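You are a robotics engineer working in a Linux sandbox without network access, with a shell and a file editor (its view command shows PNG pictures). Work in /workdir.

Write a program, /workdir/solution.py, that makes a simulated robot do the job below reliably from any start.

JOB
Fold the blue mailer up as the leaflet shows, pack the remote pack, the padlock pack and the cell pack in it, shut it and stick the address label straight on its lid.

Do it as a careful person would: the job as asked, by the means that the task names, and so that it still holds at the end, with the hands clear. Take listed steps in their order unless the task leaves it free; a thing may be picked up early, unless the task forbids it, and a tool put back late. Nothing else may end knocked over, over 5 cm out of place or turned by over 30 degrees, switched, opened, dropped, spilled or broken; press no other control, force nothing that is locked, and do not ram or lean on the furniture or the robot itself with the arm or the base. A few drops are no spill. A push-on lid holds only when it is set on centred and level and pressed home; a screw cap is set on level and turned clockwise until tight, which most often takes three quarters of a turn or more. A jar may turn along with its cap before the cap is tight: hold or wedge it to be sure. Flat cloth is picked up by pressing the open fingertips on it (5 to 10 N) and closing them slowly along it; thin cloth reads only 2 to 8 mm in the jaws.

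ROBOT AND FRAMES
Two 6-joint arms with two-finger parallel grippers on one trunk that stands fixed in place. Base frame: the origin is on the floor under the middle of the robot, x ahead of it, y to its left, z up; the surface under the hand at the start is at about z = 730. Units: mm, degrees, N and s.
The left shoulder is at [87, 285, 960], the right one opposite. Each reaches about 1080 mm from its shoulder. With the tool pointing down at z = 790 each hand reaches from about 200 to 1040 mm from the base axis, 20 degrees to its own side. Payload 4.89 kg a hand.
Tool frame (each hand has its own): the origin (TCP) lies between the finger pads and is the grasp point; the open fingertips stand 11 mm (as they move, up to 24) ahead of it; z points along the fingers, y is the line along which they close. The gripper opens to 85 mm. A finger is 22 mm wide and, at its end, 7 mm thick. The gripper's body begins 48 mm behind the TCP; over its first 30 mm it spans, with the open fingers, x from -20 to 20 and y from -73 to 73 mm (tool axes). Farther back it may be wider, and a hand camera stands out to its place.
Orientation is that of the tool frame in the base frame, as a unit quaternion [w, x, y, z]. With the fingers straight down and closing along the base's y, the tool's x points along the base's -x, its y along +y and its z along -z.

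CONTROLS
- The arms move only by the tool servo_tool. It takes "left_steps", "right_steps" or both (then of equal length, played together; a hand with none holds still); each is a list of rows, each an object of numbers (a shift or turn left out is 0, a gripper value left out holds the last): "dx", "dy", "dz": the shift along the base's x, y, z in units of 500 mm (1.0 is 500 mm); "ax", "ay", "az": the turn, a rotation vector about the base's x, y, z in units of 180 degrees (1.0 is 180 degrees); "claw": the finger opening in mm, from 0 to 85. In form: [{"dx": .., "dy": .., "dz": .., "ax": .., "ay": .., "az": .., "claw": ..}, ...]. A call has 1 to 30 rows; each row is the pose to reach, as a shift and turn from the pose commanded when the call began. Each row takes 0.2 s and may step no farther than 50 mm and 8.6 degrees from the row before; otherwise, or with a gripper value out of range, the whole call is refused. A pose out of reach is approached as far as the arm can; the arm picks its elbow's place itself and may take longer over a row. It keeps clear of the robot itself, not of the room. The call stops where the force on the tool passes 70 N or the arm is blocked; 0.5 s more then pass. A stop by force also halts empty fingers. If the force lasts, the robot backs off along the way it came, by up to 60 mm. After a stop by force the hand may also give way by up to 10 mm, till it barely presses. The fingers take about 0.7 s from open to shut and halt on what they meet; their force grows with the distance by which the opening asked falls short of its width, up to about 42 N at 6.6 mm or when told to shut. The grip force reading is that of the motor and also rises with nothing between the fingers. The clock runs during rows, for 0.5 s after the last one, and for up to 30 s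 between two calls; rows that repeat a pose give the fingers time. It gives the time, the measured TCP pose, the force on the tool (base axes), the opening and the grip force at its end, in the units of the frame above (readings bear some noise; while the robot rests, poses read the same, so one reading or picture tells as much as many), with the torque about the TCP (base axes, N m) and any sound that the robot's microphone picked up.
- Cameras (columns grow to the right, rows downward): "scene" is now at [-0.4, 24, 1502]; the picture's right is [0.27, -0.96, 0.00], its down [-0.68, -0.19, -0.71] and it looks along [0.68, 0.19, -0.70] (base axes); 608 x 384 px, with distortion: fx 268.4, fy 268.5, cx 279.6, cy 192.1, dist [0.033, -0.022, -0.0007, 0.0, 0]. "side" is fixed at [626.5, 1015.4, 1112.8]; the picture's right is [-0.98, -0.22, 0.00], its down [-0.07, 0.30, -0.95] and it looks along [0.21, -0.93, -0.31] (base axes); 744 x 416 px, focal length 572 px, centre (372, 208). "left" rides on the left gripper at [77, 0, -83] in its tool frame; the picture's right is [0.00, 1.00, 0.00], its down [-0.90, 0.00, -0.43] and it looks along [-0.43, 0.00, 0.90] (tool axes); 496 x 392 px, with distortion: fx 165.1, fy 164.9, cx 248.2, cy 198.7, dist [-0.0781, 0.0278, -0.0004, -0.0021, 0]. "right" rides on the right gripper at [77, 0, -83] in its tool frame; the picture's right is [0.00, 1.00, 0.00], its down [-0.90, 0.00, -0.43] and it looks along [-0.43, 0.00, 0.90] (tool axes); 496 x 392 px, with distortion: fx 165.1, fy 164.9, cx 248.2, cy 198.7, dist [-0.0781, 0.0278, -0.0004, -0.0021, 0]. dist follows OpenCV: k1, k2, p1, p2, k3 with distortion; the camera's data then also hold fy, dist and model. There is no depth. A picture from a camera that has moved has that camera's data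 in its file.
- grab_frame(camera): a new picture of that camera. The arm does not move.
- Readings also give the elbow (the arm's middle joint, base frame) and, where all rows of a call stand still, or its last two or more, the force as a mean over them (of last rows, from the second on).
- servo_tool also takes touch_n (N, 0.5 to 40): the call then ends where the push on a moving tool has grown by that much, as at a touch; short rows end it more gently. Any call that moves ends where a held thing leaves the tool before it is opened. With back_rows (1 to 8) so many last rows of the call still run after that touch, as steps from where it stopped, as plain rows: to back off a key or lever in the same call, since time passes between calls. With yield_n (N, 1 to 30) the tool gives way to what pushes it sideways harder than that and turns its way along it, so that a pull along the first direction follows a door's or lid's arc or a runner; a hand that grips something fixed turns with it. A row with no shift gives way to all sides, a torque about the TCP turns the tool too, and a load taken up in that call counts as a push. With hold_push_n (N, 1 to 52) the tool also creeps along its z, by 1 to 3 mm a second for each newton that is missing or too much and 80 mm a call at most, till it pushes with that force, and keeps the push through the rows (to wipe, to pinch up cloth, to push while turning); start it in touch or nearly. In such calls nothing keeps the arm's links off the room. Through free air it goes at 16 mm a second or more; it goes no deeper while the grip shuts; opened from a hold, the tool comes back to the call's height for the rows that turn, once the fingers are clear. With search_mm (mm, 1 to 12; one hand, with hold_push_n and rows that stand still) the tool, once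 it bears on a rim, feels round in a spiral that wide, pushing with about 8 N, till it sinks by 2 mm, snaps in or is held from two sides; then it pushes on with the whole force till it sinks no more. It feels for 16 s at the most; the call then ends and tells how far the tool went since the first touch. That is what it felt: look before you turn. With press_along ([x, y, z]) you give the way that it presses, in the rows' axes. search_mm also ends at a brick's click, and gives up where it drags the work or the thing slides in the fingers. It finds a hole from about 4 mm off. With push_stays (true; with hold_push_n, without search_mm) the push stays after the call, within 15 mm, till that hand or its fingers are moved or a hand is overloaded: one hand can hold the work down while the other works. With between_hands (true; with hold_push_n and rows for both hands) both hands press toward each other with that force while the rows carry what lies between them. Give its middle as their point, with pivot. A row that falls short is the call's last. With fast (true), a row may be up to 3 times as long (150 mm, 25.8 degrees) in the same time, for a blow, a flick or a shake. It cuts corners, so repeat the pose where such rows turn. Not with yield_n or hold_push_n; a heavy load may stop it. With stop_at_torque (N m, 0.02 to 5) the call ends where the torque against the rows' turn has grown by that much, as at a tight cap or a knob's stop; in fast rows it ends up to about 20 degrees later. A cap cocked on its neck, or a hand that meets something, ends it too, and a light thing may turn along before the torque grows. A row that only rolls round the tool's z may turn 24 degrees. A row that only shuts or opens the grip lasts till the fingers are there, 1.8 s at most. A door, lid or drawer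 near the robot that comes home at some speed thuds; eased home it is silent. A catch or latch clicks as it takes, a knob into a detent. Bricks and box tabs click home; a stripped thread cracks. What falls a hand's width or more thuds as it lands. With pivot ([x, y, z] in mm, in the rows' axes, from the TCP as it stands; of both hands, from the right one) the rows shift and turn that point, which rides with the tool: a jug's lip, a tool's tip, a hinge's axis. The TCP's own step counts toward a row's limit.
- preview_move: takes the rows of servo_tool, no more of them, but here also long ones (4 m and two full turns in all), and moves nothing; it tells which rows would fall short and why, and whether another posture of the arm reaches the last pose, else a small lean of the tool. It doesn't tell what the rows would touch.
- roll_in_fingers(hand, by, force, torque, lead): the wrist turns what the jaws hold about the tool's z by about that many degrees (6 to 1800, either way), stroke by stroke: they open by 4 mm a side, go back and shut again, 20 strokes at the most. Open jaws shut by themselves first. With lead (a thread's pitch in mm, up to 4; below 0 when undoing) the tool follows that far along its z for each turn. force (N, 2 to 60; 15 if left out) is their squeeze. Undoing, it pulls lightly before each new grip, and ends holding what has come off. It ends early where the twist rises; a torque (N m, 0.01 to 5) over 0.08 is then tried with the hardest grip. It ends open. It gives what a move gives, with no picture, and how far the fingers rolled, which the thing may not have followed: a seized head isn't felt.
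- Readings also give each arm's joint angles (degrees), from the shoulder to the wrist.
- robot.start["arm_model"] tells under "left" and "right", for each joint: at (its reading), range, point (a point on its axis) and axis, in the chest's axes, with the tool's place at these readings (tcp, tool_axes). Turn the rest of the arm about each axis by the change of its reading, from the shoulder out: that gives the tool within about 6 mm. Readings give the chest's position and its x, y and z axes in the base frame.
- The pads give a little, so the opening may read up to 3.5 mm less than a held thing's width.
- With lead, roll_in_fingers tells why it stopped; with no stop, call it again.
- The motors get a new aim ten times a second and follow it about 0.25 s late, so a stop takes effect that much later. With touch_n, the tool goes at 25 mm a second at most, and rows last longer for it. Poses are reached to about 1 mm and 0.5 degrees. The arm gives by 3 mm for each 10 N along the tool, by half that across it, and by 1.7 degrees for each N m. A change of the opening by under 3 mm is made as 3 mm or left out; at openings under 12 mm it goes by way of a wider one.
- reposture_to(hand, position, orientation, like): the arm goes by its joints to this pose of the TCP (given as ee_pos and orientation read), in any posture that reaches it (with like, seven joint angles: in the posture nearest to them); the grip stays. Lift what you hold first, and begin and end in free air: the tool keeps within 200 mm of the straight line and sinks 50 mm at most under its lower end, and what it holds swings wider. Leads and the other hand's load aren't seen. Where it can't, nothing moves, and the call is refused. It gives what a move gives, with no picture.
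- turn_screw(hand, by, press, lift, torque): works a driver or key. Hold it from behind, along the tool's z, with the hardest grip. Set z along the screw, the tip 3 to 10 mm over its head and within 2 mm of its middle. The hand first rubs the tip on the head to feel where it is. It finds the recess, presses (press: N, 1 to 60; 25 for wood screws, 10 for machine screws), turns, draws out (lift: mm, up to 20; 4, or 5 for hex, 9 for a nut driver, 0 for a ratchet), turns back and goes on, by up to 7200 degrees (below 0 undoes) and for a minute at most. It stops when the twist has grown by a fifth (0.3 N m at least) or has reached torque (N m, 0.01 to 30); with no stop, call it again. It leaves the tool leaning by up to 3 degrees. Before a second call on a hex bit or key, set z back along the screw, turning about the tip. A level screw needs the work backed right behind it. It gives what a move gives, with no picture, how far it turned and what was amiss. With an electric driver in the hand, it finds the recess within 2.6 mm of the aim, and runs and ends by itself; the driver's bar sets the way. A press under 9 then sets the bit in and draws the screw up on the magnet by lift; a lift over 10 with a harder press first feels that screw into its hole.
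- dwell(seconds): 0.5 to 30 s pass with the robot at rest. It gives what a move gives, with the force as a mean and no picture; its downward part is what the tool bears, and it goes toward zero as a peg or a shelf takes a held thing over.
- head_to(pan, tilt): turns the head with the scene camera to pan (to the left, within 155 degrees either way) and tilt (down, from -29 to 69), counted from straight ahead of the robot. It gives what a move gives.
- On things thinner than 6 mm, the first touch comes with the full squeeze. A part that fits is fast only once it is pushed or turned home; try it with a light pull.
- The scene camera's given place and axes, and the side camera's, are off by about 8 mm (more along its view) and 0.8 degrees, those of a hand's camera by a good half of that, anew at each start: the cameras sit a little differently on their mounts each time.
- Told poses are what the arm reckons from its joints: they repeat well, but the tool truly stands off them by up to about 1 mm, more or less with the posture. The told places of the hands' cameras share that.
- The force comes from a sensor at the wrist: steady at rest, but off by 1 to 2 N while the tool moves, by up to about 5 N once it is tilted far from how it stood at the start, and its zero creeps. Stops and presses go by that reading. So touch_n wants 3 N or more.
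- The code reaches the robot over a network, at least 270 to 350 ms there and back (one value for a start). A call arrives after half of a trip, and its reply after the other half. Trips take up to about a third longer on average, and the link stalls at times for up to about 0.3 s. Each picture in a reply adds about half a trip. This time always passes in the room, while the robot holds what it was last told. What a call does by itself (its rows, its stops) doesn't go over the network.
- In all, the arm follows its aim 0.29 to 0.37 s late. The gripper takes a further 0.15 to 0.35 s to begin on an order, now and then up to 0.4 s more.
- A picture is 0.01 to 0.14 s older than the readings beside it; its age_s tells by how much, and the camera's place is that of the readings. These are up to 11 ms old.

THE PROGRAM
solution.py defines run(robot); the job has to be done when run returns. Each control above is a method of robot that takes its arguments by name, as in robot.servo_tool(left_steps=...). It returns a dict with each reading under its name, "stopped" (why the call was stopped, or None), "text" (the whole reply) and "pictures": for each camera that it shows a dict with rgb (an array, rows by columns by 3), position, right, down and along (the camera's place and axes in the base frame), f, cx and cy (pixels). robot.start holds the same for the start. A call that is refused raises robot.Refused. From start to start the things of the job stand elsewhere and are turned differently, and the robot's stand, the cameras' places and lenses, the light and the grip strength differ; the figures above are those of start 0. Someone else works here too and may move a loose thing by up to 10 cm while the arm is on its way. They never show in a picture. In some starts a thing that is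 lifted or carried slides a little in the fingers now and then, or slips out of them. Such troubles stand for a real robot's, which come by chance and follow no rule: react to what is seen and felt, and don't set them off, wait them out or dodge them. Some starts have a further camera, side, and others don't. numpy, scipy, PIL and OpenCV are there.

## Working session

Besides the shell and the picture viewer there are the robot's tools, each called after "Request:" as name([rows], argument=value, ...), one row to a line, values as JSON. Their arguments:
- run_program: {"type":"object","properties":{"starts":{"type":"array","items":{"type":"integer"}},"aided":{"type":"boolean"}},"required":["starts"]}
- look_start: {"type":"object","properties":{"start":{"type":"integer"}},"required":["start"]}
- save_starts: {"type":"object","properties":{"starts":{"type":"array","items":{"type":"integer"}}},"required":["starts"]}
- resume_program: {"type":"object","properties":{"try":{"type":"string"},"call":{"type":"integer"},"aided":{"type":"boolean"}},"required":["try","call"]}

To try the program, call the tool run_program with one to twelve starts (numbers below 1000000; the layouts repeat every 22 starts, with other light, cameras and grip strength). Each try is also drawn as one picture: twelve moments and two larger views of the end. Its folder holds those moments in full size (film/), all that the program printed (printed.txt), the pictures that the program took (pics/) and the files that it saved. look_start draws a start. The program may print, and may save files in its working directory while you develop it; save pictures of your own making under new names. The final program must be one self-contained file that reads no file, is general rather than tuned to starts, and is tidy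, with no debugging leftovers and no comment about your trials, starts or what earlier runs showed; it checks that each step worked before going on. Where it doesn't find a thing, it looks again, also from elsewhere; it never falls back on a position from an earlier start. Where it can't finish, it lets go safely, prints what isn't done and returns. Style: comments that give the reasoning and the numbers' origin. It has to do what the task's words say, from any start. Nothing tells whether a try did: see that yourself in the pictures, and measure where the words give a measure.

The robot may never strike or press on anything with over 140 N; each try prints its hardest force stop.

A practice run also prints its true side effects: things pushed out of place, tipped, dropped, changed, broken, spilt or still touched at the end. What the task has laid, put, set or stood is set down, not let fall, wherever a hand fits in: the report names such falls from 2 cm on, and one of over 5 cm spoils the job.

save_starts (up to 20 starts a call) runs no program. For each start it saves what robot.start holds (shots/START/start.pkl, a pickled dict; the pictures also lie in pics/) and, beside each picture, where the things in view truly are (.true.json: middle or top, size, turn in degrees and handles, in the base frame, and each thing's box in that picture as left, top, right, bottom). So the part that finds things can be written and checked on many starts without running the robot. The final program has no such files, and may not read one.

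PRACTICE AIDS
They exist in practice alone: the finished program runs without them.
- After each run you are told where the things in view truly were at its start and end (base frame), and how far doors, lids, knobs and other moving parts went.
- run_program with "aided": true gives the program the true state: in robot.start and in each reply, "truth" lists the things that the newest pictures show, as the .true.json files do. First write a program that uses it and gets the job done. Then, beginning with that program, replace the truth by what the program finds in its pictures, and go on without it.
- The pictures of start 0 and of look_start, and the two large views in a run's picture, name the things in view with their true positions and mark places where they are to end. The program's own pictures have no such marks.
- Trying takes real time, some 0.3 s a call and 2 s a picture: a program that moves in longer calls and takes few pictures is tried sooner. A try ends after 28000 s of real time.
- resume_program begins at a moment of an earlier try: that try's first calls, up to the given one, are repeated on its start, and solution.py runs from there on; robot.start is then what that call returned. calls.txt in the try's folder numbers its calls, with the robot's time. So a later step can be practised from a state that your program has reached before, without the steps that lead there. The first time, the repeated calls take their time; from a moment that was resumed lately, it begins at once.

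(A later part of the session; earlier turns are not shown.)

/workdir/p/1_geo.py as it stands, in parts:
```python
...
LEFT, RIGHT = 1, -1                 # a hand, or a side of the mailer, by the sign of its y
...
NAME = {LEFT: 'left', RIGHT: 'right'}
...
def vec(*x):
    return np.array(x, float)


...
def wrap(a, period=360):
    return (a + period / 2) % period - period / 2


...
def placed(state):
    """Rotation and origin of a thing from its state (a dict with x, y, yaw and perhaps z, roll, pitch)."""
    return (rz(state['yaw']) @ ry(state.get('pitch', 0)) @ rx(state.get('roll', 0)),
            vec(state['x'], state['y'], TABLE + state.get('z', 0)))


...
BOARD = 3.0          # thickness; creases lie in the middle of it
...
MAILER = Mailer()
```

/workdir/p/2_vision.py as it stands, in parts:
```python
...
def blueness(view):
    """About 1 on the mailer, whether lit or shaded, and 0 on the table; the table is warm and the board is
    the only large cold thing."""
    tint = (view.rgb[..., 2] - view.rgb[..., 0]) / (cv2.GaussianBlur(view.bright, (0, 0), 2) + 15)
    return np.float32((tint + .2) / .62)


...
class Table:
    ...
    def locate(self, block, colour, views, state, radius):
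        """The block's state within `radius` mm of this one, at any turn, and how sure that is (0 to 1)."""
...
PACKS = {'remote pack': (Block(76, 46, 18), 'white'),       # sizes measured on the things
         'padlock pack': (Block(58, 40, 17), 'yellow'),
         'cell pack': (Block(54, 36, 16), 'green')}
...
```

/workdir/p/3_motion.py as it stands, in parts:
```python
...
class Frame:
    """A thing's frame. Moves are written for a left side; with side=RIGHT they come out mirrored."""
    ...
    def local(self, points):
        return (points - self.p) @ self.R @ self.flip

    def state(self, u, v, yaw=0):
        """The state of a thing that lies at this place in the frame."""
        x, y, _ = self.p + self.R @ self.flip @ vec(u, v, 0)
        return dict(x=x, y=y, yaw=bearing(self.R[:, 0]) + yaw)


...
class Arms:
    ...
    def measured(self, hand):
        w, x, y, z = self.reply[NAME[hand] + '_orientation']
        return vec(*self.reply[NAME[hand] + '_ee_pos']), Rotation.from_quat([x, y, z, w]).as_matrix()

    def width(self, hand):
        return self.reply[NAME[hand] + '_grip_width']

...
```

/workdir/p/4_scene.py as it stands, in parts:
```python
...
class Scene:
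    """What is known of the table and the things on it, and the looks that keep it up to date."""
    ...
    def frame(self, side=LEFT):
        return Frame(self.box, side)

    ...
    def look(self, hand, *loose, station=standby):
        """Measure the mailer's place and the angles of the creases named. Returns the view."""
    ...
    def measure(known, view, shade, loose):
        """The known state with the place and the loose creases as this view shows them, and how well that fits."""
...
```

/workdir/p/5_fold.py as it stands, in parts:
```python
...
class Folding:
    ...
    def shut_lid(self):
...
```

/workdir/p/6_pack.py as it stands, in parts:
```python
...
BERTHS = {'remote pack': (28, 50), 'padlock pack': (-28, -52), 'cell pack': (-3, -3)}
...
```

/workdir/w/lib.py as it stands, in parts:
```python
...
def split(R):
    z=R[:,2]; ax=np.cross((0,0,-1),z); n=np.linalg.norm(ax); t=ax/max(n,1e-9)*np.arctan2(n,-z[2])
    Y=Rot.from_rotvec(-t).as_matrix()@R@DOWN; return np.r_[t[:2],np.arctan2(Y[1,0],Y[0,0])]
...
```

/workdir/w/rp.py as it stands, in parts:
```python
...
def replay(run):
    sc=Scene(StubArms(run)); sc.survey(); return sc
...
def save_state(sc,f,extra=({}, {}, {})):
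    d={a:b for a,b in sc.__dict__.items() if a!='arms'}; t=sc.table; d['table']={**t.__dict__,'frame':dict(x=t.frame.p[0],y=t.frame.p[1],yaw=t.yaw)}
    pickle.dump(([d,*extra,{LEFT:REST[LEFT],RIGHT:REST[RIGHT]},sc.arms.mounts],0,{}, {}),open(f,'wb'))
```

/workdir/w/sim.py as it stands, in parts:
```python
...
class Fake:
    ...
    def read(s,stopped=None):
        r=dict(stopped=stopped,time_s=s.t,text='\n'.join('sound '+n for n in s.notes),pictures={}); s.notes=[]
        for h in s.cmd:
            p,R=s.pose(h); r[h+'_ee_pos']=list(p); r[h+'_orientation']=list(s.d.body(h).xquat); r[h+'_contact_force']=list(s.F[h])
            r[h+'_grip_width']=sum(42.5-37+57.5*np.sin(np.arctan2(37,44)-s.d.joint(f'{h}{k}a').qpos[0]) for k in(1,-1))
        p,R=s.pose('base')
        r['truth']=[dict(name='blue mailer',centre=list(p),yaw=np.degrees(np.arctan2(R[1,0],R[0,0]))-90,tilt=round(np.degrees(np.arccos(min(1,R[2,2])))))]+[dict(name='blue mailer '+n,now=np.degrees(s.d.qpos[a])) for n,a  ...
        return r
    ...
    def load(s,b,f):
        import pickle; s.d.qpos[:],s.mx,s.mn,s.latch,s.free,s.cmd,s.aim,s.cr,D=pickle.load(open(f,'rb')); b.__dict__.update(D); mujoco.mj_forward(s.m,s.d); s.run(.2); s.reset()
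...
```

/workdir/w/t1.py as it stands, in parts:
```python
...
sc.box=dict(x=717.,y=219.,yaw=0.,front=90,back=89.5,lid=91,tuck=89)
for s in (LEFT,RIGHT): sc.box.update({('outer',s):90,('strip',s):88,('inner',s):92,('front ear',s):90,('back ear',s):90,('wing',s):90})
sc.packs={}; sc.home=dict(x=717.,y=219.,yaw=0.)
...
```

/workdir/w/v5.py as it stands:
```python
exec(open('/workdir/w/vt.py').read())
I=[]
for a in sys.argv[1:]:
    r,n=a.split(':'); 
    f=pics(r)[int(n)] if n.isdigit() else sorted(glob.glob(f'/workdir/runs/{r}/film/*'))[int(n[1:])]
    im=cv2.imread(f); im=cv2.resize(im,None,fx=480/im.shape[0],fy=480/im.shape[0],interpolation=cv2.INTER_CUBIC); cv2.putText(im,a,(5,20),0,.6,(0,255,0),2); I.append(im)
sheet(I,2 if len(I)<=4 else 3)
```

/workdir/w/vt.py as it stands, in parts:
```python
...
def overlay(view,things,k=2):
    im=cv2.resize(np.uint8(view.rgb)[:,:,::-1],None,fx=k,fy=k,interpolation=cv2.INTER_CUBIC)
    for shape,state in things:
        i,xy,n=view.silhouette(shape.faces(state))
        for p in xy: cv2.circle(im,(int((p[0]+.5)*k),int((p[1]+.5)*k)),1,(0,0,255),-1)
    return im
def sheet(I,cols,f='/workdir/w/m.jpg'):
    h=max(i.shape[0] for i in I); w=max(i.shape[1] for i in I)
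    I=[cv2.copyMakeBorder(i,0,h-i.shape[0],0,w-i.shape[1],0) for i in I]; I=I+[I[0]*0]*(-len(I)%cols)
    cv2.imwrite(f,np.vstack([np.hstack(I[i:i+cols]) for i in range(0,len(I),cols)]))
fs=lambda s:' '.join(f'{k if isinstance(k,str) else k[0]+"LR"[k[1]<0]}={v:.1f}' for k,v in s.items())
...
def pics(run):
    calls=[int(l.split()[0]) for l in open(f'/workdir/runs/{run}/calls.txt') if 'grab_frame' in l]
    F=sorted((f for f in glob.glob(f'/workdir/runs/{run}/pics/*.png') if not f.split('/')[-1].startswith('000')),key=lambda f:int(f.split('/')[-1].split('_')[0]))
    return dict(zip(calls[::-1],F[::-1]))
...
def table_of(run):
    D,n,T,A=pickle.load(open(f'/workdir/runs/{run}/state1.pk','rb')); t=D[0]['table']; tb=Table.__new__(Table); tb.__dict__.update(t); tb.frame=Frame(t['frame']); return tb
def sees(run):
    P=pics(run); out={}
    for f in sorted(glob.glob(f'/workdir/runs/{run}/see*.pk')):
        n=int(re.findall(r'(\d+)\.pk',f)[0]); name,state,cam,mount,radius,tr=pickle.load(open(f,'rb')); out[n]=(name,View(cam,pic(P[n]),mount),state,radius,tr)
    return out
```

```bash
cd /workdir && grep -n "PACKS *=" -A4 p/2_vision.py; grep -n "def locate" -A28 p/2_vision.py; python - <<'E'
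exec(open('w/rp.py').read())
sc=replay('054_start120'); print(fs(sc.box), sc.table.edge, sc.table.yaw)
P=pics('054_start120'); print({k:v.split('/')[-1] for k,v in P.items() if k>230})
sc.home=sc.table.frame.state(max(75,690-sc.table.edge),215-sc.table.frame.p[1]); print(fs(sc.home))
sc.box={**sc.home,'front':90,'back':89.5,'lid':-22,'tuck':75}
for s in (LEFT,RIGHT): sc.box.update({('outer',s):90,('strip',s):88,('inner',s):92,('front ear',s):90,('back ear',s):90,('wing',s):90})
sc.packs={}
save_state(sc,'w/s120.pk',({'done':{LEFT,RIGHT,'tuck',('wing',LEFT),('wing',RIGHT)}},{'folded':True},{}))
E
```

```text
325:PACKS = {'remote pack': (Block(76, 46, 18), 'white'),       # sizes measured on the things
326-         'padlock pack': (Block(58, 40, 17), 'yellow'),
327-         'cell pack': (Block(54, 36, 16), 'green')}
328-LABEL = Block(44, 89, 0)
329-FEEDER = 76.0       # height at which the feeder offers the label
301:    def locate(self, block, colour, views, state, radius):
302-        """The block's state within `radius` mm of this one, at any turn, and how sure that is (0 to 1)."""
303-        middle = placed(state)[1]
304-        views = [view for view in views if np.isfinite(view.at(view.bright, middle))]
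305-        views = sorted(views, key=lambda view: np.linalg.norm(view.told[0] - middle))[:3]
306-        if not views:
307-            return state, 0.0
308-        # Closing by 10 mm fills in the print and the barcode sticker and leaves the outline as it is.
309-        shades = [cv2.morphologyEx(shade_of(colour, view, self), cv2.MORPH_CLOSE,
310-                                   disc(1 + 10 * view.focal[0] / ((middle - view.told[0]) @ view.told[1][:, 2])))
311-                  for view in views]
312-        state, _ = search(block, state, views, shades, radius, range(-90, 90, 10))
313-        # Glare pales a colour, so take the thing's own level as 1.
314-        shades = [shade / np.float32(np.clip(np.percentile(np.r_[shade[view.mask(block.faces(state)) > 0], 0], 60),
315-                                             .5, 1.5)) for view, shade in zip(views, shades)]
316-        # The sides may be too dark to show their colour, so the top alone is tried as well.
317-        length, width, height = block.size
318-        lifted = state.get('z', 0)
319-        tries = [fit(shape, {**state, 'z': z}, views, shades, dict(x=15, y=15, yaw=15), reaches=(5, 3, 2, 2), dim=0)
320-                 for shape, z in ((block, lifted), (Block(length, width, 0), lifted + height))]
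321-        state, share = max(tries, key=lambda t: t[1])
322-        return {**state, 'z': lifted, 'yaw': wrap(state['yaw'], 180)}, share
323-
324-
325-PACKS = {'remote pack': (Block(76, 46, 18), 'white'),       # sizes measured on the things
326-         'padlock pack': (Block(58, 40, 17), 'yellow'),
327-         'cell pack': (Block(54, 36, 16), 'green')}
328-LABEL = Block(44, 89, 0)
329-FEEDER = 76.0       # height at which the feeder offers the label
x=696.0 y=234.3 yaw=-16.4 599.0483400444008 0.0
{481: '535_left.png', 476: '530_left.png', 470: '523_left.png', 465: '518_left.png', 459: '512_left.png', 454: '507_left.png', 448: '500_left.png', 443: '495_left.png', 437: '489_left.png', 432: '483_left.png', 426: '477_left.png', 421: '472_left.png', 415: '466_left.png', 410: '460_left.png', 404: '454_left.png', 397: '447_right.png', 391: '440_left.png', 387: '436_right.png', 376: '424_left.png', 372: '420_left.png', 364: '411_left.png', 353: '399_right.png', 350: '396_right.png', 343: '389_left.png', 336: '381_right.png', 333: '378_left.png', 330: '375_right.png', 324: '369_right.png', 317: '361_left.png', 310: '354_right.png', 307: '351_left.png', 304: '348_right.png', 298: '341_right.png', 291: '334_left.png', 284: '326_right.png', 281: '323_left.png', 279: '321_left.png', 252: '292_left.png', 244: '283_left.png', 239: '278_left.png', 237: '275_right.png'}
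x=690.0 y=215.0 yaw=0.0
```

```bash
cd /workdir && cat > w/x.py <<'E'

def CUSTOM(scene,folding,packing,labelling):
    scene.arms.aim={h:(*scene.arms.measured(h),float(np.clip(scene.arms.width(h),0,85))) for h in NAME}
    scene.look(RIGHT)
    folding.shut_lid()
CALL=390
FINE=('lid','tuck','Rw','Lw')
E
w/build dev "RESUME=('/workdir/w/s120.pk',9);$(cat w/x.py)"; python w/v5.py 054_start120:304 054_start120:310 054_start120:324 054_start120:330 054_start120:336 054_start120:350
```

```text
(no output)
```

View /workdir/w/m.jpg

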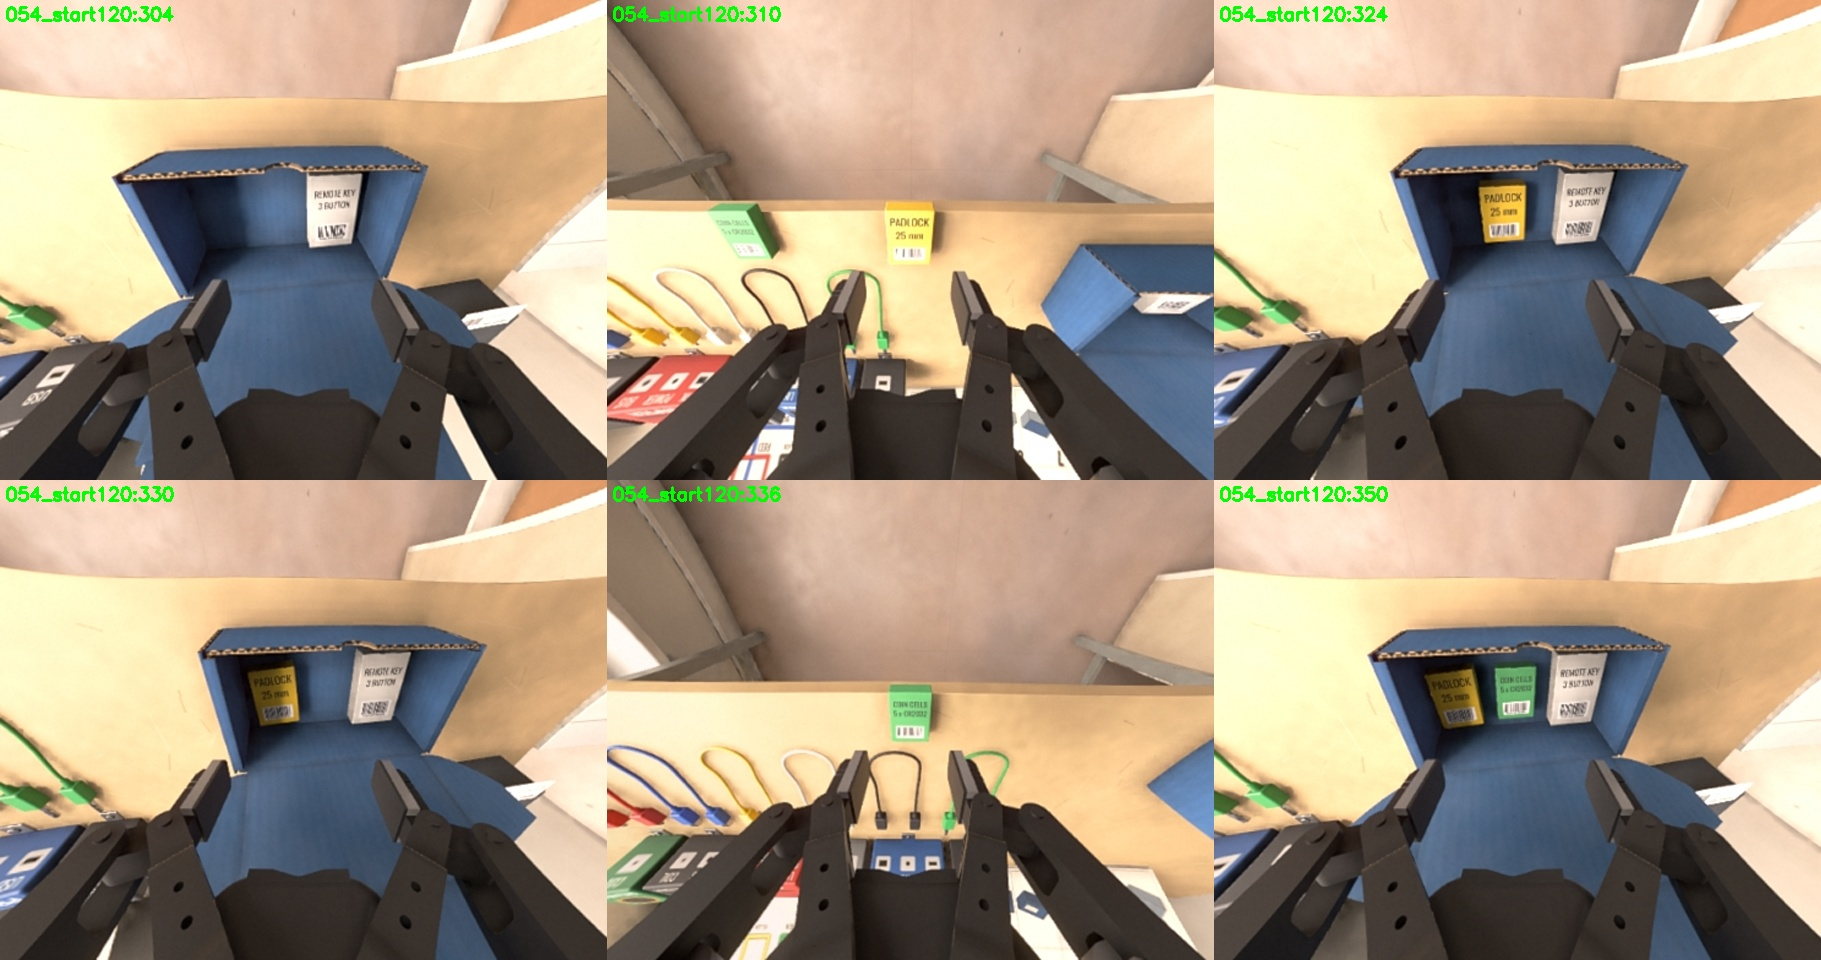

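Request:
resume_program(try="054_start120", call=390, aided=true)

```text
start 120: the program ran to its end; ended at 777 s after 16 calls; force stops 0; side effects: none; picture: runs/055_start120/film.png
truly, at the start (base frame, mm): blue mailer middle [697.0, 234.0, 731.0], turned -107.0 degrees; remote pack middle [682.0, -34.0, 739.0], turned 48.0 degrees; blue mailer inside top [701.0, 233.0, 733.0], turned -107.0 degrees; padlock pack middle [900.0, 20.0, 738.0], turned 167.0 degrees; cell pack middle [1001.0, -31.0, 738.0], turned 122.0 degrees; address label middle [835.0, 485.0, 806.0], turned -87.0 degrees; blue mailer left front ear middle [651.0, 365.0, 731.0], turned to -0.0 degrees (shut 90.0, open 0.0); green lead middle [727.0, -120.0, 734.0]; blue mailer front wall middle [618.0, 258.0, 731.0], turned to -0.0 degrees (shut 90.0, open 0.0); blue mailer right inner wall middle [642.0, 49.0, 731.0], turned to -0.0 degrees (shut 90.0, open 0.0); blue mailer left outer wall middle [733.0, 354.0, 731.0], turned to -0.0 degrees (shut 90.0, open 0.0); blue mailer left wall top middle [742.0, 388.0, 731.0], turned to -0.0 degrees (shut 90.0, open 0.0); black lead middle [727.0, -225.0, 734.0]; blue mailer right wall top middle [651.0, 81.0, 731.0], turned to -0.0 degrees (shut 90.0, open 0.0); blue mailer left inner wall middle [752.0, 420.0, 731.0], turned to -0.0 degrees (shut 90.0, open 0.0); green plug middle [828.0, -94.0, 737.0], turned -90.0 degrees
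truly, at the end (base frame, mm): blue mailer middle [676.0, 219.0, 731.0], turned -87.0 degrees; remote pack middle [679.0, 273.0, 742.0], turned 94.0 degrees; blue mailer inside top [680.0, 219.0, 733.0], turned -87.0 degrees; padlock pack middle [686.0, 158.0, 741.0], turned 97.0 degrees; cell pack middle [681.0, 213.0, 741.0], turned 93.0 degrees; address label middle [835.0, 485.0, 806.0], turned -87.0 degrees; blue mailer left wall top middle [671.0, 309.0, 794.0], turned to 91.2 degrees (shut 90.0, open 0.0); blue mailer right wall top middle [681.0, 129.0, 795.0], turned to 86.9 degrees (shut 90.0, open 0.0); blue mailer left lid wing middle [668.0, 299.0, 787.0], turned to 93.3 degrees (shut 90.0, open 0.0); blue mailer right lid wing middle [676.0, 138.0, 787.0], turned to 92.1 degrees (shut 90.0, open 0.0); blue mailer right front ear middle [652.0, 127.0, 762.0], turned to 89.5 degrees (shut 90.0, open 0.0); blue mailer left front ear middle [643.0, 307.0, 762.0], turned to 89.4 degrees (shut 90.0, open 0.0); blue mailer left outer wall middle [671.0, 312.0, 763.0], turned to 89.6 degrees (shut 90.0, open 0.0); blue mailer right outer wall middle [681.0, 126.0, 763.0], turned to 89.6 degrees (shut 90.0, open 0.0); blue mailer left inner wall middle [672.0, 305.0, 764.0], turned to 88.2 degrees (shut 90.0, open 0.0); blue mailer right inner wall middle [680.0, 133.0, 764.0], turned to 92.5 degrees (shut 90.0, open 0.0)
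truly, parts that move: blue mailer left front ear turns from 90 (shut) to 0 (open) degrees: -0 at the start, -0 to 172 on the way, 89.4 at the end; blue mailer front wall turns from 90 (shut) to 0 (open) degrees: -0 at the start, -0 to 95.2 on the way, 89.9 at the end; blue mailer right inner wall turns from 90 (shut) to 0 (open) degrees: -0 at the start, -0 to 109.7 on the way, 92.5 at the end; blue mailer left outer wall turns from 90 (shut) to 0 (open) degrees: -0 at the start, -0 to 90.4 on the way, 89.6 at the end; blue mailer left wall top turns from 90 (shut) to 0 (open) degrees: -0 at the start, -0 to 98.8 on the way, 91.2 at the end; blue mailer right wall top turns from 90 (shut) to 0 (open) degrees: -0 at the start, -0 to 99.1 on the way, 86.9 at the end; blue mailer left inner wall turns from 90 (shut) to 0 (open) degrees: -0 at the start, -0 to 105.6 on the way, 88.2 at the end; blue mailer left back ear turns from 90 (shut) to 0 (open) degrees: 0 at the start, -13.1 to 172 on the way, 89.5 at the end
The mailer is folded, packed, shut and labelled.
```

```bash
cd /workdir && cat runs/055_start120/log.txt
```

```text
#391 view_from1 R(-55,-185,205)w85 Lw=93.3 Rw=92.1 Ls=91 Rs=87 Lfe=89 Rfe=89 Lo=90 Ro=90 Ri=92 Li=88 M(-2,4,1,0,0) rem(2,58,12,1,0) pad(5,-56,11,5,0) cell(2,-1,11,1,0) lab(145,270,76,3,0)
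  look#392 0.92 err(1.2,0.1,0.5)
  look#392b 0.92 err(1.2,0.1,0.5)
#393 view_from1 L(-55,185,205)w85 M(-1,0,1,0,0)
  look#394 0.76 err(1.3,-2.3,0.8) lid=-21/-999?
  look#394b 0.76 err(1.3,-2.3,0.8) lid=-21/-999?
#395 lead_lid14 L(103,0,179)w55 tuck=75.7 lid=-24.0 back=90 Rbe=90 Lbe=89 M(-1,2,1,-1,0)
#396 lead_lid15 L(76,0,165)w56 tuck=97.7 lid=-13.5
#397 lead_lid17 L(17,0,145)w51 tuck=102.6 lid=15.0 front=90
#398 lead_lid18 L(-15,0,99)w44 FL(0,-2,5) tuck=116.2 lid=45.4
#399 view_from1 FL(0,-2,5) R(-55,-185,205)w85
  look#400 0.77 err(1.1,1.8,-0.3) lid=89/46
  look#400b 0.77 err(1.2,1.9,-0.3) lid=89/46
#401 lead_lid27 L(-31,-4,76)w39 tuck=106.1 lid=72.9 M(-3,-1,1,1,0) rem(1,52,12,1,0) pad(4,-63,11,5,0)
#402 lead_lid30 L(-44,-3,74)w61 tuck=103.2 lid=72.2 M(-9,-2,1,2,0) rem(-6,52,12,3,0) pad(0,-63,11,6,0) cell(-4,-7,11,2,0)
#403 shut_lid10 L(-41,0,73)w63 FL(7,-1,20) tuck=99.5 lid=78.6
#404 shut_lid12 L(-47,0,125)w60 tuck=103.4 lid=71.7 M(-13,-1,1,2,0) rem(-10,53,12,3,0) pad(-4,-62,11,6,0) cell(-8,-7,11,2,0)
#405 view_from1 L(-55,185,205)w85
  look#406 0.90 err(0.9,-1.6,0.5) lid=73/72?
  look#406b 0.90 err(0.8,-1.6,0.5) lid=73/72?
EXC Trouble('the lid panel stands at 73 degrees') @ expect:908 < shut_lid:1298 < CUSTOM:1982
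== end call 406 t=776
```

```bash
cd /workdir && for d in runs/046_start*; do echo $d; awk '/== 5 /,/== 8 /' $d/log.txt | grep -E "push_across|set_down|seen_inside|view_from|see#" | grep -E "pad\(|rem\(|cell\(|M\(" | grep -vE "\-[0-9]{3},[0-9]+,-?[0-9]+,[0-9]+\)$" | sed -E 's/ (lab|Lw|Rw|tuck|lid)[=(][^ ]*//g' | cut -c1-150 | tail -7; done 2>/dev/null | head -110
```

```text
runs/046_start25
#294 set_down3 R(5,27,9)w46 rem(4,28,12,0,0)
#302 push_across13 R(3,16,10)w0 M(-1,5,1,0,0) rem(6,52,12,-3,0)
#320 set_down3 R(5,-28,10)w40 STOP:in row 20 : the force on the tool changed by as much as was asked pad(5,-28,12,0,0)
#328 push_across13 R(6,-21,10)w0 rem(5,47,12,-3,0) pad(7,-52,11,4,0)
#346 set_down3 R(5,-3,16)w36 STOP:in row 20 : the force on the tool changed by as much as was asked cell(5,-2,19,0,0)
#347 set_down6 R(5,-3,17)w43 cell(5,-2,11,0,0)
runs/046_start26
#304 set_down3 R(5,28,10)w46 STOP:in row 20 : the force on the tool changed by as much as was asked rem(5,28,12,0,0)
#312 push_across13 R(4,16,10)w0 M(-2,5,1,0,0) rem(6,51,12,-1,0)
#330 set_down3 R(5,-29,9)w40 pad(5,-28,11,0,0)
#331 set_down6 R(5,-28,9)w47 rem(4,46,12,0,0) pad(5,-31,11,0,0)
#338 push_across13 R(7,-21,10)w0 M(-3,-1,1,0,0) pad(5,-53,11,2,0)
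#356 set_down3 R(5,-3,15)w36 STOP:in row 20 : the force on the tool changed by as much as was asked cell(5,-3,17,0,0)
#357 set_down6 R(5,-3,16)w43 rem(5,52,12,-2,0) pad(5,-52,11,0,0) cell(5,-4,11,0,0)
runs/046_start27
#325 view_from1 L(-54,185,206)w85 M(-2,0,1,0,0)
#338 set_down3 R(5,28,9)w46 STOP:in row 20 : the force on the tool changed by as much as was asked rem(6,28,12,0,0)
#346 push_across13 R(5,16,10)w0 M(-2,5,1,-1,0) rem(6,51,12,-3,0)
#364 set_down3 R(5,-28,8)w40 pad(4,-28,12,1,0)
#372 push_across13 R(6,-21,10)w0 M(-1,-2,1,0,0) rem(6,45,12,-2,0) pad(6,-53,11,4,0)
#390 set_down3 R(5,-3,16)w36 STOP:in row 20 : the force on the tool changed by as much as was asked cell(4,-2,19,1,0)
#391 set_down6 R(5,-3,17)w43 rem(6,51,12,-2,0) pad(6,-52,11,4,0) cell(4,-2,11,1,0)
runs/046_start30
#228 set_down3 R(5,28,9)w46 STOP:in row 20 : the force on the tool changed by as much as was asked rem(5,27,12,0,0)
#236 push_across13 R(4,16,10)w0 M(-3,5,1,0,0) rem(4,51,12,-1,0)
#254 set_down3 R(5,-28,9)w40 pad(2,-29,11,0,0)
#255 set_down6 R(4,-28,9)w48 M(-4,-1,1,0,0)
#262 push_across13 R(5,-21,10)w0 rem(4,45,12,0,0) pad(1,-54,11,0,0)
#280 set_down3 R(4,-3,17)w36 STOP:in row 20 : the force on the tool changed by as much as was asked M(-4,2,1,0,0) cell(2,-3,19,0,0)
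#281 set_down6 R(4,-3,18)w43 cell(2,-3,11,0,0)
runs/046_start35
#376 set_down3 R(5,28,8)w46 rem(4,28,12,0,0)
#377 set_down6 R(5,28,9)w53 M(-2,2,1,0,0)
#384 push_across13 R(3,16,10)w0 M(-2,6,1,0,0) rem(4,52,12,-1,0)
#402 set_down3 R(6,-28,9)w40 STOP:in row 20 : the force on the tool changed by as much as was asked pad(5,-28,12,0,0)
#410 push_across13 R(7,-21,10)w0 rem(4,46,12,-1,0) pad(6,-53,11,2,0)
#428 set_down3 R(4,-3,16)w36 STOP:in row 20 : the force on the tool changed by as much as was asked cell(4,-2,19,0,0)
#429 set_down6 R(4,-3,17)w43 rem(4,50,12,0,0) cell(4,-2,11,0,0)
runs/046_start36
#345 set_down6 R(5,28,10)w53 M(-2,1,1,0,0)
#352 push_across13 R(6,17,10)w0 rem(6,51,12,0,0)
#411 set_down3 R(5,-28,8)w40 pad(5,-29,12,0,0)
#412 set_down6 R(5,-28,9)w48 M(-1,-2,1,0,0) rem(5,46,12,0,0) pad(4,-31,11,0,0)
#419 push_across13 R(4,-21,10)w0 pad(6,-54,11,4,0)
#437 set_down3 R(5,-3,16)w36 STOP:in row 20 : the force on the tool changed by as much as was asked cell(3,-3,14,1,0)
#438 set_down6 R(5,-3,17)w43 rem(7,53,12,-1,0) pad(6,-52,11,3,0) cell(3,-3,11,0,0)
runs/046_start40
#291 set_down3 R(5,28,9)w46 STOP:in row 20 : the force on the tool changed by as much as was asked rem(3,28,12,1,0)
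#299 push_across13 R(3,17,10)w0 M(-1,5,1,0,0) rem(3,52,12,-1,0)
#317 set_down3 R(5,-27,9)w40 STOP:in row 20 : the force on the tool changed by as much as was asked pad(4,-28,12,0,0)
#325 push_across13 R(3,-21,10)w0 rem(2,46,12,0,0) pad(5,-53,11,4,0)
#343 set_down3 R(5,-3,17)w36 STOP:in row 20 : the force on the tool changed by as much as was asked cell(3,-3,18,0,0)
#344 set_down6 R(5,-3,18)w43 cell(3,-3,11,0,0)
runs/046_start41
#282 set_down3 R(6,29,11)w46 rem(7,28,12,0,0)
#283 set_down6 R(5,29,10)w54 M(-2,2,1,-1,0) rem(6,30,12,-1,0)
#290 push_across13 R(5,16,11)w0 M(-1,6,1,-1,0) rem(7,51,12,-4,0)
#308 set_down3 R(6,-27,10)w40 STOP:in row 20 : the force on the tool changed by as much as was asked pad(6,-27,12,0,0)
#316 push_across13 R(6,-21,10)w0 pad(7,-53,11,4,0)
#334 set_down3 R(5,-3,17)w36 STOP:in row 20 : the force on the tool changed by as much as was asked cell(5,-4,18,0,0)
#335 set_down6 R(4,-3,18)w43 rem(8,49,12,-2,0) cell(5,-4,11,0,0)
runs/046_start42
#282 set_down3 R(5,28,9)w46 STOP:in row 20 : the force on the tool changed by as much as was asked rem(4,28,12,0,0)
#283 set_down6 R(5,28,11)w53 M(-3,2,1,-1,0) rem(3,30,12,0,0)
#290 push_across13 R(-5,16,9)w0 M(-3,5,1,-1,0) rem(5,51,12,-3,0)
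#308 set_down3 R(5,-27,9)w40 STOP:in row 20 : the force on the tool changed by as much as was asked pad(5,-28,12,1,0)
#316 push_across13 R(8,-22,10)w0 pad(4,-55,11,1,0)
#334 set_down3 R(6,-4,17)w36 STOP:in row 20 : the force on the tool changed by as much as was asked cell(4,-4,18,0,0)
#335 set_down6 R(5,-4,18)w43 rem(4,48,12,-1,0) cell(3,-4,11,0,0)
runs/046_start43
#357 set_down3 R(5,28,8)w46 rem(6,27,12,0,0)
#358 set_down6 R(5,28,8)w53 M(-1,2,1,-1,0) rem(5,29,12,-1,0)
#365 push_across13 R(5,16,10)w0 rem(4,51,12,-1,0)
#383 set_down3 R(5,-28,9)w40 STOP:in row 20 : the force on the tool changed by as much as was asked pad(5,-28,12,1,0)
#391 push_across13 R(4,-21,10)w0 pad(6,-53,11,4,0)
#409 set_down3 R(5,-3,16)w36 STOP:in row 20 : the force on the tool changed by as much as was asked cell(5,-3,18,0,0)
#410 set_down6 R(5,-3,17)w43 pad(6,-53,11,2,0) cell(5,-3,11,-1,0)
runs/046_start46
#251 set_down3 R(5,27,10)w46 STOP:in row 20 : the force on the tool changed by as much as was asked rem(4,27,12,0,0)
#259 push_across13 R(4,17,9)w0 M(-2,5,1,-1,0) rem(5,52,12,1,0)
#277 set_down3 R(5,-27,10)w40 STOP:in row 20 : the force on the tool changed by as much as was asked pad(4,-28,12,0,0)
#285 push_across13 R(5,-21,10)w0 pad(6,-54,11,4,0)
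#303 set_down3 R(5,-3,17)w36 FR(-11,-8,20) STOP:in row 20 : the force on the tool changed by as much as was asked cell(4,-4,18,0,0)
#304 set_down6 R(5,-3,18)w43 cell(4,-4,11,1,0)
runs/046_start56
#292 set_down3 R(6,28,8)w46 rem(5,28,12,0,0)
#293 set_down6 R(4,27,9)w54 M(-1,2,1,0,0)
#300 push_across13 R(3,16,10)w0 rem(4,51,12,0,0)
#318 set_down3 R(5,-28,9)w40 pad(6,-28,11,0,0)
#326 push_across13 R(9,-20,10)w0 M(0,-1,1,0,0) pad(6,-53,11,3,0)
#344 set_down3 R(6,-3,16)w36 STOP:in row 20 : the force on the tool changed by as much as was asked cell(5,-3,18,0,0)
#345 set_down6 R(5,-3,17)w43 cell(5,-4,11,0,0)
```

```bash
cd /workdir && sed -n 1,215p p/2_vision.py
```

```text
# ---------------------------------------------------------------- seeing

MOUNT_SPREAD = [4, 4, 8, .5, .5, .5]    # the task's figures for a hand camera's error (mm, degrees)


def sample(image, xy):
    """Bilinear look-up at an array of (column, row) places; places off the picture give NaN."""
    flat = np.float32(xy).reshape(-1, 2)
    n = len(flat)
    flat = np.resize(flat, (n // 1024 + 1, 1024, 2))       # remap takes no very long rows
    out = cv2.remap(image, flat, None, cv2.INTER_LINEAR, borderMode=cv2.BORDER_CONSTANT, borderValue=(np.nan,) * 4)
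    return out.reshape(-1, *image.shape[2:])[:n].reshape(xy.shape[:-1] + image.shape[2:])


class View:
    """One picture. `mount` is the error of the camera's told place (mm, degrees; camera axes)."""

    def __init__(self, camera, picture, mount):
        self.camera, self.mount = camera, mount
        self.rgb = np.float32(picture['rgb'])
        self.told = vec(*picture['position']), np.array([picture[k] for k in ('right', 'down', 'along')], float).T
        self.focal = vec(picture['f'], picture.get('fy', picture['f']))
        self.centre = vec(picture['cx'], picture['cy'])
        self.dist = picture.get('dist', [0] * 5)
        self.bright = self.rgb.max(axis=2)
        # A hand's own fingers fill its picture from 11 degrees under the middle on.
        self.fingers_row = self.centre[1] + .2 * self.focal[1] if camera in NAME.values() else np.inf

    def pose(self):
        p, R = self.told
        return p + R @ self.mount[:3], R @ Rotation.from_rotvec(np.radians(self.mount[3:])).as_matrix()

    def project(self, points):
        p, R = self.pose()
        q = (points - p) @ R
        x, y = (q[..., k] / np.maximum(q[..., 2], 1) for k in (0, 1))
        k1, k2, p1, p2, k3 = self.dist
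        r2 = np.minimum(x * x + y * y, 6)                   # the lens model only holds within the picture
        g = 1 + r2 * (k1 + r2 * (k2 + r2 * k3))
        return np.stack([x * g + 2 * p1 * x * y + p2 * (r2 + 2 * x * x),
                         y * g + p1 * (r2 + 2 * y * y) + 2 * p2 * x * y], -1) * self.focal + self.centre

    def at(self, image, points):
        """The image's values where these points show, NaN where they don't."""
        xy = self.project(points)
        xy[xy[..., 1] > self.fingers_row] = -9
        return sample(image, xy)

    def mask(self, faces):
        """Where these faces would show."""
        mask = np.zeros(self.bright.shape, np.uint8)
        for face, R, p in faces:
            xy = self.project(face.outline @ R.T + p + self.skin(face, R, p))
            cv2.fillPoly(mask, [np.int32(np.clip(xy, -4000, 4000) * 16)], 1, shift=4)
        return np.float32(mask)

    def skin(self, face, R, p):
        """From a board's middle to the side of it that the camera sees (its cut edges aren't blue)."""
        return R[:, 2] * np.sign(R[:, 2] @ (self.told[0] - p)) * face.thick / 2

    def rim_points(self, faces):
        return np.vstack([face.points @ R.T + p + self.skin(face, R, p) for face, R, p in faces])

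    def silhouette(self, faces):
        """Which rim points lie on the outline in this picture, their pixels and the outward normals there."""
        points = self.rim_points(faces)
        xy = self.project(points)
        tangent = self.project(points + np.vstack([face.along @ R.T for face, R, _ in faces])) - xy
        normal = tangent[:, ::-1] * (1, -1) / np.maximum(np.linalg.norm(tangent, axis=1), 1e-6)[:, None]
        mask = self.mask(faces)
        ahead, behind = (sum(sample(mask, xy + k * d * normal) for d in (1.7, 3, 4.5)) / 3 for k in (1, -1))
        index = np.flatnonzero((np.minimum(ahead, behind) < .1) & (np.maximum(ahead, behind) > .7))
        # Rims that show one behind the other are one edge: keep the outermost point in each 3 px square.
        index = index[np.argsort(-np.abs(ahead - behind)[index] + sample(mask, xy[index]), kind='stable')]
        index = np.sort(index[np.unique(xy[index] // 3, axis=0, return_index=True)[1]])
        return index, xy[index], (normal * np.sign(behind - ahead)[:, None])[index]


def steps_near(view, shade, xy, normal, reach, dim):
    """For each outline point, the nearest strong drop of `shade` along its normal: offsets (px) and
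    whether one was found. A drop to less than `dim` of the brightness is a black gripper in front
    of the thing, not its edge."""
    t = np.arange(-reach - 3, reach + 3.1, .5)
    line = xy[:, None] + t[:, None] * normal[:, None]
    level, bright = np.nan_to_num(sample(shade, line), nan=.5), np.nan_to_num(sample(view.bright, line))
    drop = level[:, 3:-9] - level[:, 9:-3]
    best = np.argmax(drop * (1 - .4 * np.abs(t[6:-6]) / reach), axis=1)
    rows = np.arange(len(xy))[:, None]
    window = level[rows, best[:, None] + np.arange(13)]
    inner, outer = window[:, :2].mean(axis=1), window[:, -2:].mean(axis=1)
    # The area under the normalised profile places the edge to a fraction of a pixel.
    filled = np.clip((window[:, 2:-2] - outer[:, None]) / np.maximum(inner - outer, 1e-3)[:, None], 0, 1)
    offset = t[best + 6] + (filled.sum(axis=1) - 4.5) * .5
    light = bright[rows, best[:, None] + vec(0, 12).astype(int)]
    return offset, (inner - outer > .35) & (inner > .6) & (light[:, 1] > dim * light[:, 0])


def fit(shape, state, views, shades, spread, mounts=(), reaches=(8, 5, 3, 2, 2), dim=.62):
    """Refine a state till the shape's outline lies on the edges in the views.

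    shades: one picture per view that is about 1 on the thing and 0 off it. spread: the keys of the state
    that are free, with how far each may be off. mounts: camera mount errors to refine along with it.
    Returns the state and the share of the outline that met an edge within a pixel."""
    keys, start = list(spread), dict(state)
    # The last unknown is how much blur and glare swell the thing on all sides (px).
    sigma = np.r_[[spread[k] for k in keys], MOUNT_SPREAD * len(mounts), .5]
    prior = np.r_[[start.get(k, 0) for k in keys], np.zeros(6 * len(mounts) + 1)]
    x = np.r_[prior[:len(keys)], np.ravel(mounts), 0]

    def apply(x):
        for i, mount in enumerate(mounts):
            mount[:] = x[len(keys) + 6 * i:][:6]
        return {**start, **dict(zip(keys, x))}

    share = 0.0
    for reach in reaches:
        faces, marks, total = shape.faces(apply(x)), [], 0
        for view, shade in zip(views, shades):
            index, xy, normal = view.silhouette(faces)
            offset, found = steps_near(view, shade, xy, normal, reach, dim)
            marks.append((view, index[found], (xy + offset[:, None] * normal)[found], normal[found]))
            total += len(index)

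        def misses(x):
            faces = shape.faces(apply(x))
            return np.concatenate([((view.project(view.rim_points(faces)[index]) - edge) * normal).sum(axis=1)
                                   for view, index, edge, normal in marks]) + x[-1]

        miss = misses(x)
        if len(miss) < 12:
            return apply(x), 0.0
        slope = np.stack([(misses(x + .05 * e) - miss) / .05 for e in np.eye(len(x))], axis=1)
        step = np.zeros(len(x))
        for _ in range(6):
            # Cauchy weights drop false edges; neighbouring points err together, hence only a quarter each.
            weight = .25 / (1 + ((miss + slope @ step) / (.3 * reach)) ** 2) ** 2
            step = -np.linalg.solve(slope.T @ (slope * weight[:, None]) + np.diag(sigma ** -2.),
                                    slope.T @ (weight * miss) + (x - prior) / sigma ** 2)
        x = x + step
        share = np.sum(np.abs(miss + slope @ step) < 1) / total
    return apply(x), share


def search(shape, state, views, shades, radius, turns):
    """The best place within `radius` mm of the state and at one of these turns from it: where the shade is
    high just inside the outline and low just outside it. Returns the state and that contrast (0 to 1)."""
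    pitch = max(3, radius / 20)
    grid = np.arange(-radius, radius + 1, pitch)
    shifts = np.stack([*np.meshgrid(grid, grid), np.zeros((len(grid),) * 2)], -1).reshape(-1, 1, 3)
    shades = [cv2.GaussianBlur(np.clip(shade, 0, 1), (0, 0), 1) for shade in shades]
    best = -1, state
    for turn in turns:
        turned = {**state, 'yaw': state['yaw'] + turn}
        faces, score, count = shape.faces(turned), np.zeros(len(shifts)), 1
        for view, shade in zip(views, shades):
            index, _, normal = view.silhouette(faces)
            every = len(index) // 70 + 1
            if len(index):
                xy = view.project(view.rim_points(faces)[index[::every]] + shifts)
                gap = normal[::every] * (2 + pitch / 3)
                score += np.nansum(sample(shade, xy - gap) - sample(shade, xy + gap), axis=1)
                count += len(gap)
        k = np.argmax(score)
        if score[k] / count > best[0]:
            best = score[k] / count, {**turned, 'x': state['x'] + shifts[k, 0, 0], 'y': state['y'] + shifts[k, 0, 1]}
    return best[1], best[0]


def gauge(state, view, shade, crease, angles):
    """The state with that one of the crease's angles at which the mailer covers the most blue and the least
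    else. The black grippers count for neither."""
    evidence = np.where(view.bright > 45, np.clip(shade, 0, 1) - .5, 0)
    tries = [{**state, crease: angle} for angle in angles]
    # Where blue shows against blue the picture tells nothing, and a pixel's worth per degree keeps the old angle.
    return max(tries, key=lambda t: (view.mask(MAILER.faces(t)) * evidence).sum() - .5 * abs(t[crease] - state[crease]))


def blueness(view):
    """About 1 on the mailer, whether lit or shaded, and 0 on the table; the table is warm and the board is
    the only large cold thing."""
    tint = (view.rgb[..., 2] - view.rgb[..., 0]) / (cv2.GaussianBlur(view.bright, (0, 0), 2) + 15)
    return np.float32((tint + .2) / .62)


def relative_colours(view, table):
    """The picture divided by the table's colour in it, which takes out the light's cast and strength."""
    seen = view.at(view.rgb, table.cells[::6, ::6]).reshape(-1, 3)
    seen = seen[np.isfinite(seen[:, 0])]
    wood = seen[(seen[:, 0] > 60) & (seen[:, 2] < .85 * seen[:, 0])]
    if len(wood) < 20:
        raise Trouble('no table in the picture')
    return cv2.split(view.rgb / np.median(wood, axis=0))


def shade_of(colour, view, table):
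    """About 1 on a thing of this colour and 0 elsewhere. Against the table's (1, 1, 1), white paper reads
    about (1.1, 1.3, 1.8), the yellow pack (1.1, 1.1, 0.5) and the green one (0.4, 1.0, 0.7)."""
    r, g, b = relative_colours(view, table)
    level = cv2.GaussianBlur(g, (0, 0), 1.5) + .1
    green = (g - r - 2 * np.maximum(b - g, 0)) / level / .45
    # In glare the yellow pack burns out in red and green alike, which the redder table does not.
    red8, green8, blue8 = cv2.split(view.rgb)
    burnt = np.clip(np.minimum.reduce([(red8 - 230) / 10, (green8 - red8 + 17) / 14, (green8 - blue8 - 15) / 20]), 0, 1)
    shade = {'white': np.minimum((b - r) / level / .35, (r - .4) / .6), 'green': green,
             'yellow': np.maximum((g - b) / level / .3 - 2 * np.maximum(green - .35, 0), burnt)}[colour]
    return np.float32(np.clip(shade, 0, 1.5))


def disc(radius):
    return cv2.getStructuringElement(cv2.MORPH_ELLIPSE, (2 * int(radius) + 1,) * 2)


class Table:
```

```bash
cd /workdir && cat runs/054_start112/printed.txt | head -5; ls runs/054_start112/pics | head -12; ls runs/046_start25 | tr '\n' ' '; cat runs/054_start120/pics/396_right.json
```

```text
The label lies 4 mm from the middle of the lid, turned by 1 degrees.
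The mailer is folded, packed, shut and labelled.
000_left.json
000_left.png
000_right.json
000_right.png
000_scene.json
000_scene.png
000_side.json
000_side.png
004_left.json
004_left.png
006_left.json
006_left.png
calls.txt film film.png log.txt look139.pk look150.pk look162.pk look173.pk look179.pk look181.pk look186.pk look194.pk look201.pk look237.pk look239.pk look244.pk look252.pk look280.pk look282.pk look292.pk look308.pk look318.pk look334.pk look344.pk look354.pk look365.pk look373.pk look377.pk look388.pk look392.pk look398.pk look404.pk look416.pk look432.pk look434.pk look456.pk pics printed.txt see035.pk see058.pk see099.pk see123.pk see285.pk see299.pk see305.pk see311.pk see325.pk see331.pk see337.pk see351.pk see409.pk see432.pk see434.pk see456.pk solution.py state0.pk state1.pk state10.pk state11.pk state2.pk state3.pk state4.pk state5.pk state6.pk state7.pk state8.pk state9.pk {"position": [597.6, 187.8, 914.9], "right": [-0.0087, 0.9898, 0.1417], "down": [0.7956, -0.079, 0.6005], "along": [0.6057, 0.1179, -0.7869], "f": 165.1, "cx": 248.2, "cy": 198.7, "fy": 164.9, "dist": [-0.0781, 0.0278, -0.0004, -0.0021, 0], "model": "radial", "age_s": 0.032}
```

```bash
cd /workdir && cat > w/t5.py <<'E'
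exec(open('/workdir/w/vt.py').read())
I=[]
for d in sorted(glob.glob('runs/046_start*')):
    run=d.split('/')[1]; tb=table_of(run); D,n,T,A=pickle.load(open(d+'/state8.pk','rb'))
    S=sees(run); k=max(k for k in S if k<=n); name,view,state,radius,tr=S[k]
    box=D[0]['box']; m=T['blue mailer']; tbx=dict(x=m['centre'][0],y=m['centre'][1],yaw=wrap(m['yaw']+90))
    got,share=Scene.measure(box,view,blueness(view),())
    o=f'{run} known err({box["x"]-tbx["x"]:.1f},{box["y"]-tbx["y"]:.1f},{box["yaw"]-tbx["yaw"]:.1f}) here({got["x"]-tbx["x"]:.1f},{got["y"]-tbx["y"]:.1f},{got["yaw"]-tbx["yaw"]:.1f}) {share:.2f}'
    things=[(MAILER,got)]
    for nm in PACKS:
        st,sure=tb.locate(*PACKS[nm],[view],{**Frame(got).state(5,BERTHS[nm][1]),'z':BOARD},24); t=T[nm]
        tv=Frame(tbx).local(vec(*t['centre']))[1]; things.append((PACKS[nm][0],st))
        o+=f' | {nm[:3]} {tv:.1f} e={Frame(got).local(placed(st)[1])[1]-tv:.1f} abs={st["y"]-t["centre"][1]:.1f} a={wrap(st["yaw"]-t["yaw"]-90,90):.0f} {sure:.2f}'
    print(o); I.append(overlay(view,things,2)[150:560,200:800])
sheet(I[:6],3)
E
python w/t5.py
```

```text
046_start25 known err(0.2,-1.6,0.4) here(-0.4,-1.1,0.4) 0.65 | rem 48.0 e=0.1 abs=-0.9 a=-1 0.63 | pad -53.0 e=0.6 abs=-0.4 a=0 0.85 | cel -4.0 e=0.8 abs=-0.2 a=-1 0.70
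046_start26 known err(2.3,-1.9,0.5) here(1.1,0.3,0.1) 0.55 | rem 50.0 e=0.0 abs=0.3 a=-1 0.71 | pad -54.0 e=-0.8 abs=-0.4 a=1 0.70 | cel -6.0 e=-1.1 abs=-0.8 a=-0 0.68
046_start27 known err(1.7,-0.7,0.4) here(0.2,-0.2,-0.4) 0.56 | rem 50.1 e=-0.3 abs=-0.6 a=-0 0.79 | pad -52.9 e=1.9 abs=1.6 a=-1 0.55 | cel -2.9 e=1.6 abs=1.4 a=-0 0.53
046_start30 known err(3.6,-2.1,0.3) here(2.3,-0.4,-0.0) 0.65 | rem 47.0 e=-0.9 abs=-1.3 a=-0 0.63 | pad -54.0 e=1.3 abs=0.9 a=-1 0.85 | cel -5.0 e=0.5 abs=0.1 a=-1 0.76
046_start35 known err(1.8,-1.6,0.0) here(1.2,0.4,-0.4) 0.59 | rem 48.0 e=-0.8 abs=-0.4 a=-0 0.70 | pad -54.0 e=-0.2 abs=0.1 a=1 0.81 | cel -4.0 e=-0.0 abs=0.3 a=-1 0.82
046_start36 known err(0.6,-0.7,0.4) here(0.2,0.8,0.2) 0.64 | rem 52.0 e=-2.2 abs=-1.3 a=0 0.67 | pad -53.0 e=1.7 abs=2.5 a=-1 0.62 | cel -4.0 e=0.8 abs=1.7 a=-0 0.46
046_start40 known err(0.6,-1.2,0.0) here(1.4,-1.3,-0.2) 0.55 | rem 47.0 e=-0.3 abs=-1.6 a=-0 0.68 | pad -53.0 e=-0.5 abs=-1.8 a=1 0.82 | cel -4.0 e=0.0 abs=-1.3 a=-2 0.61
046_start41 known err(0.3,-1.3,0.3) here(0.4,0.4,0.0) 0.61 | rem 48.1 e=-0.2 abs=0.2 a=-0 0.70 | pad -54.9 e=0.4 abs=0.7 a=0 0.64 | cel -4.9 e=1.2 abs=1.5 a=-1 0.53
046_start42 known err(2.0,0.9,0.4) here(1.3,0.3,0.3) 0.53 | rem 49.1 e=0.1 abs=0.5 a=-0 0.59 | pad -51.9 e=-0.3 abs=0.1 a=2 0.79 | cel -2.9 e=-0.7 abs=-0.4 a=0 0.55
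046_start43 known err(0.0,-0.6,0.5) here(0.3,0.5,0.4) 0.68 | rem 49.1 e=-0.7 abs=-0.1 a=1 0.69 | pad -53.9 e=1.7 abs=2.3 a=-1 0.69 | cel -3.9 e=1.2 abs=1.8 a=-1 0.49
046_start46 known err(1.1,-1.5,1.0) here(0.7,-0.3,0.8) 0.65 | rem 48.0 e=-0.8 abs=-1.0 a=-0 0.70 | pad -54.0 e=0.7 abs=0.6 a=1 0.70 | cel -5.0 e=-0.5 abs=-0.8 a=0 0.57
046_start56 known err(0.5,-0.4,-0.1) here(0.4,1.2,-0.4) 0.61 | rem 49.0 e=-0.7 abs=0.5 a=-0 0.67 | pad -53.0 e=0.0 abs=1.2 a=0 0.81 | cel -4.0 e=0.1 abs=1.3 a=-1 0.77
```

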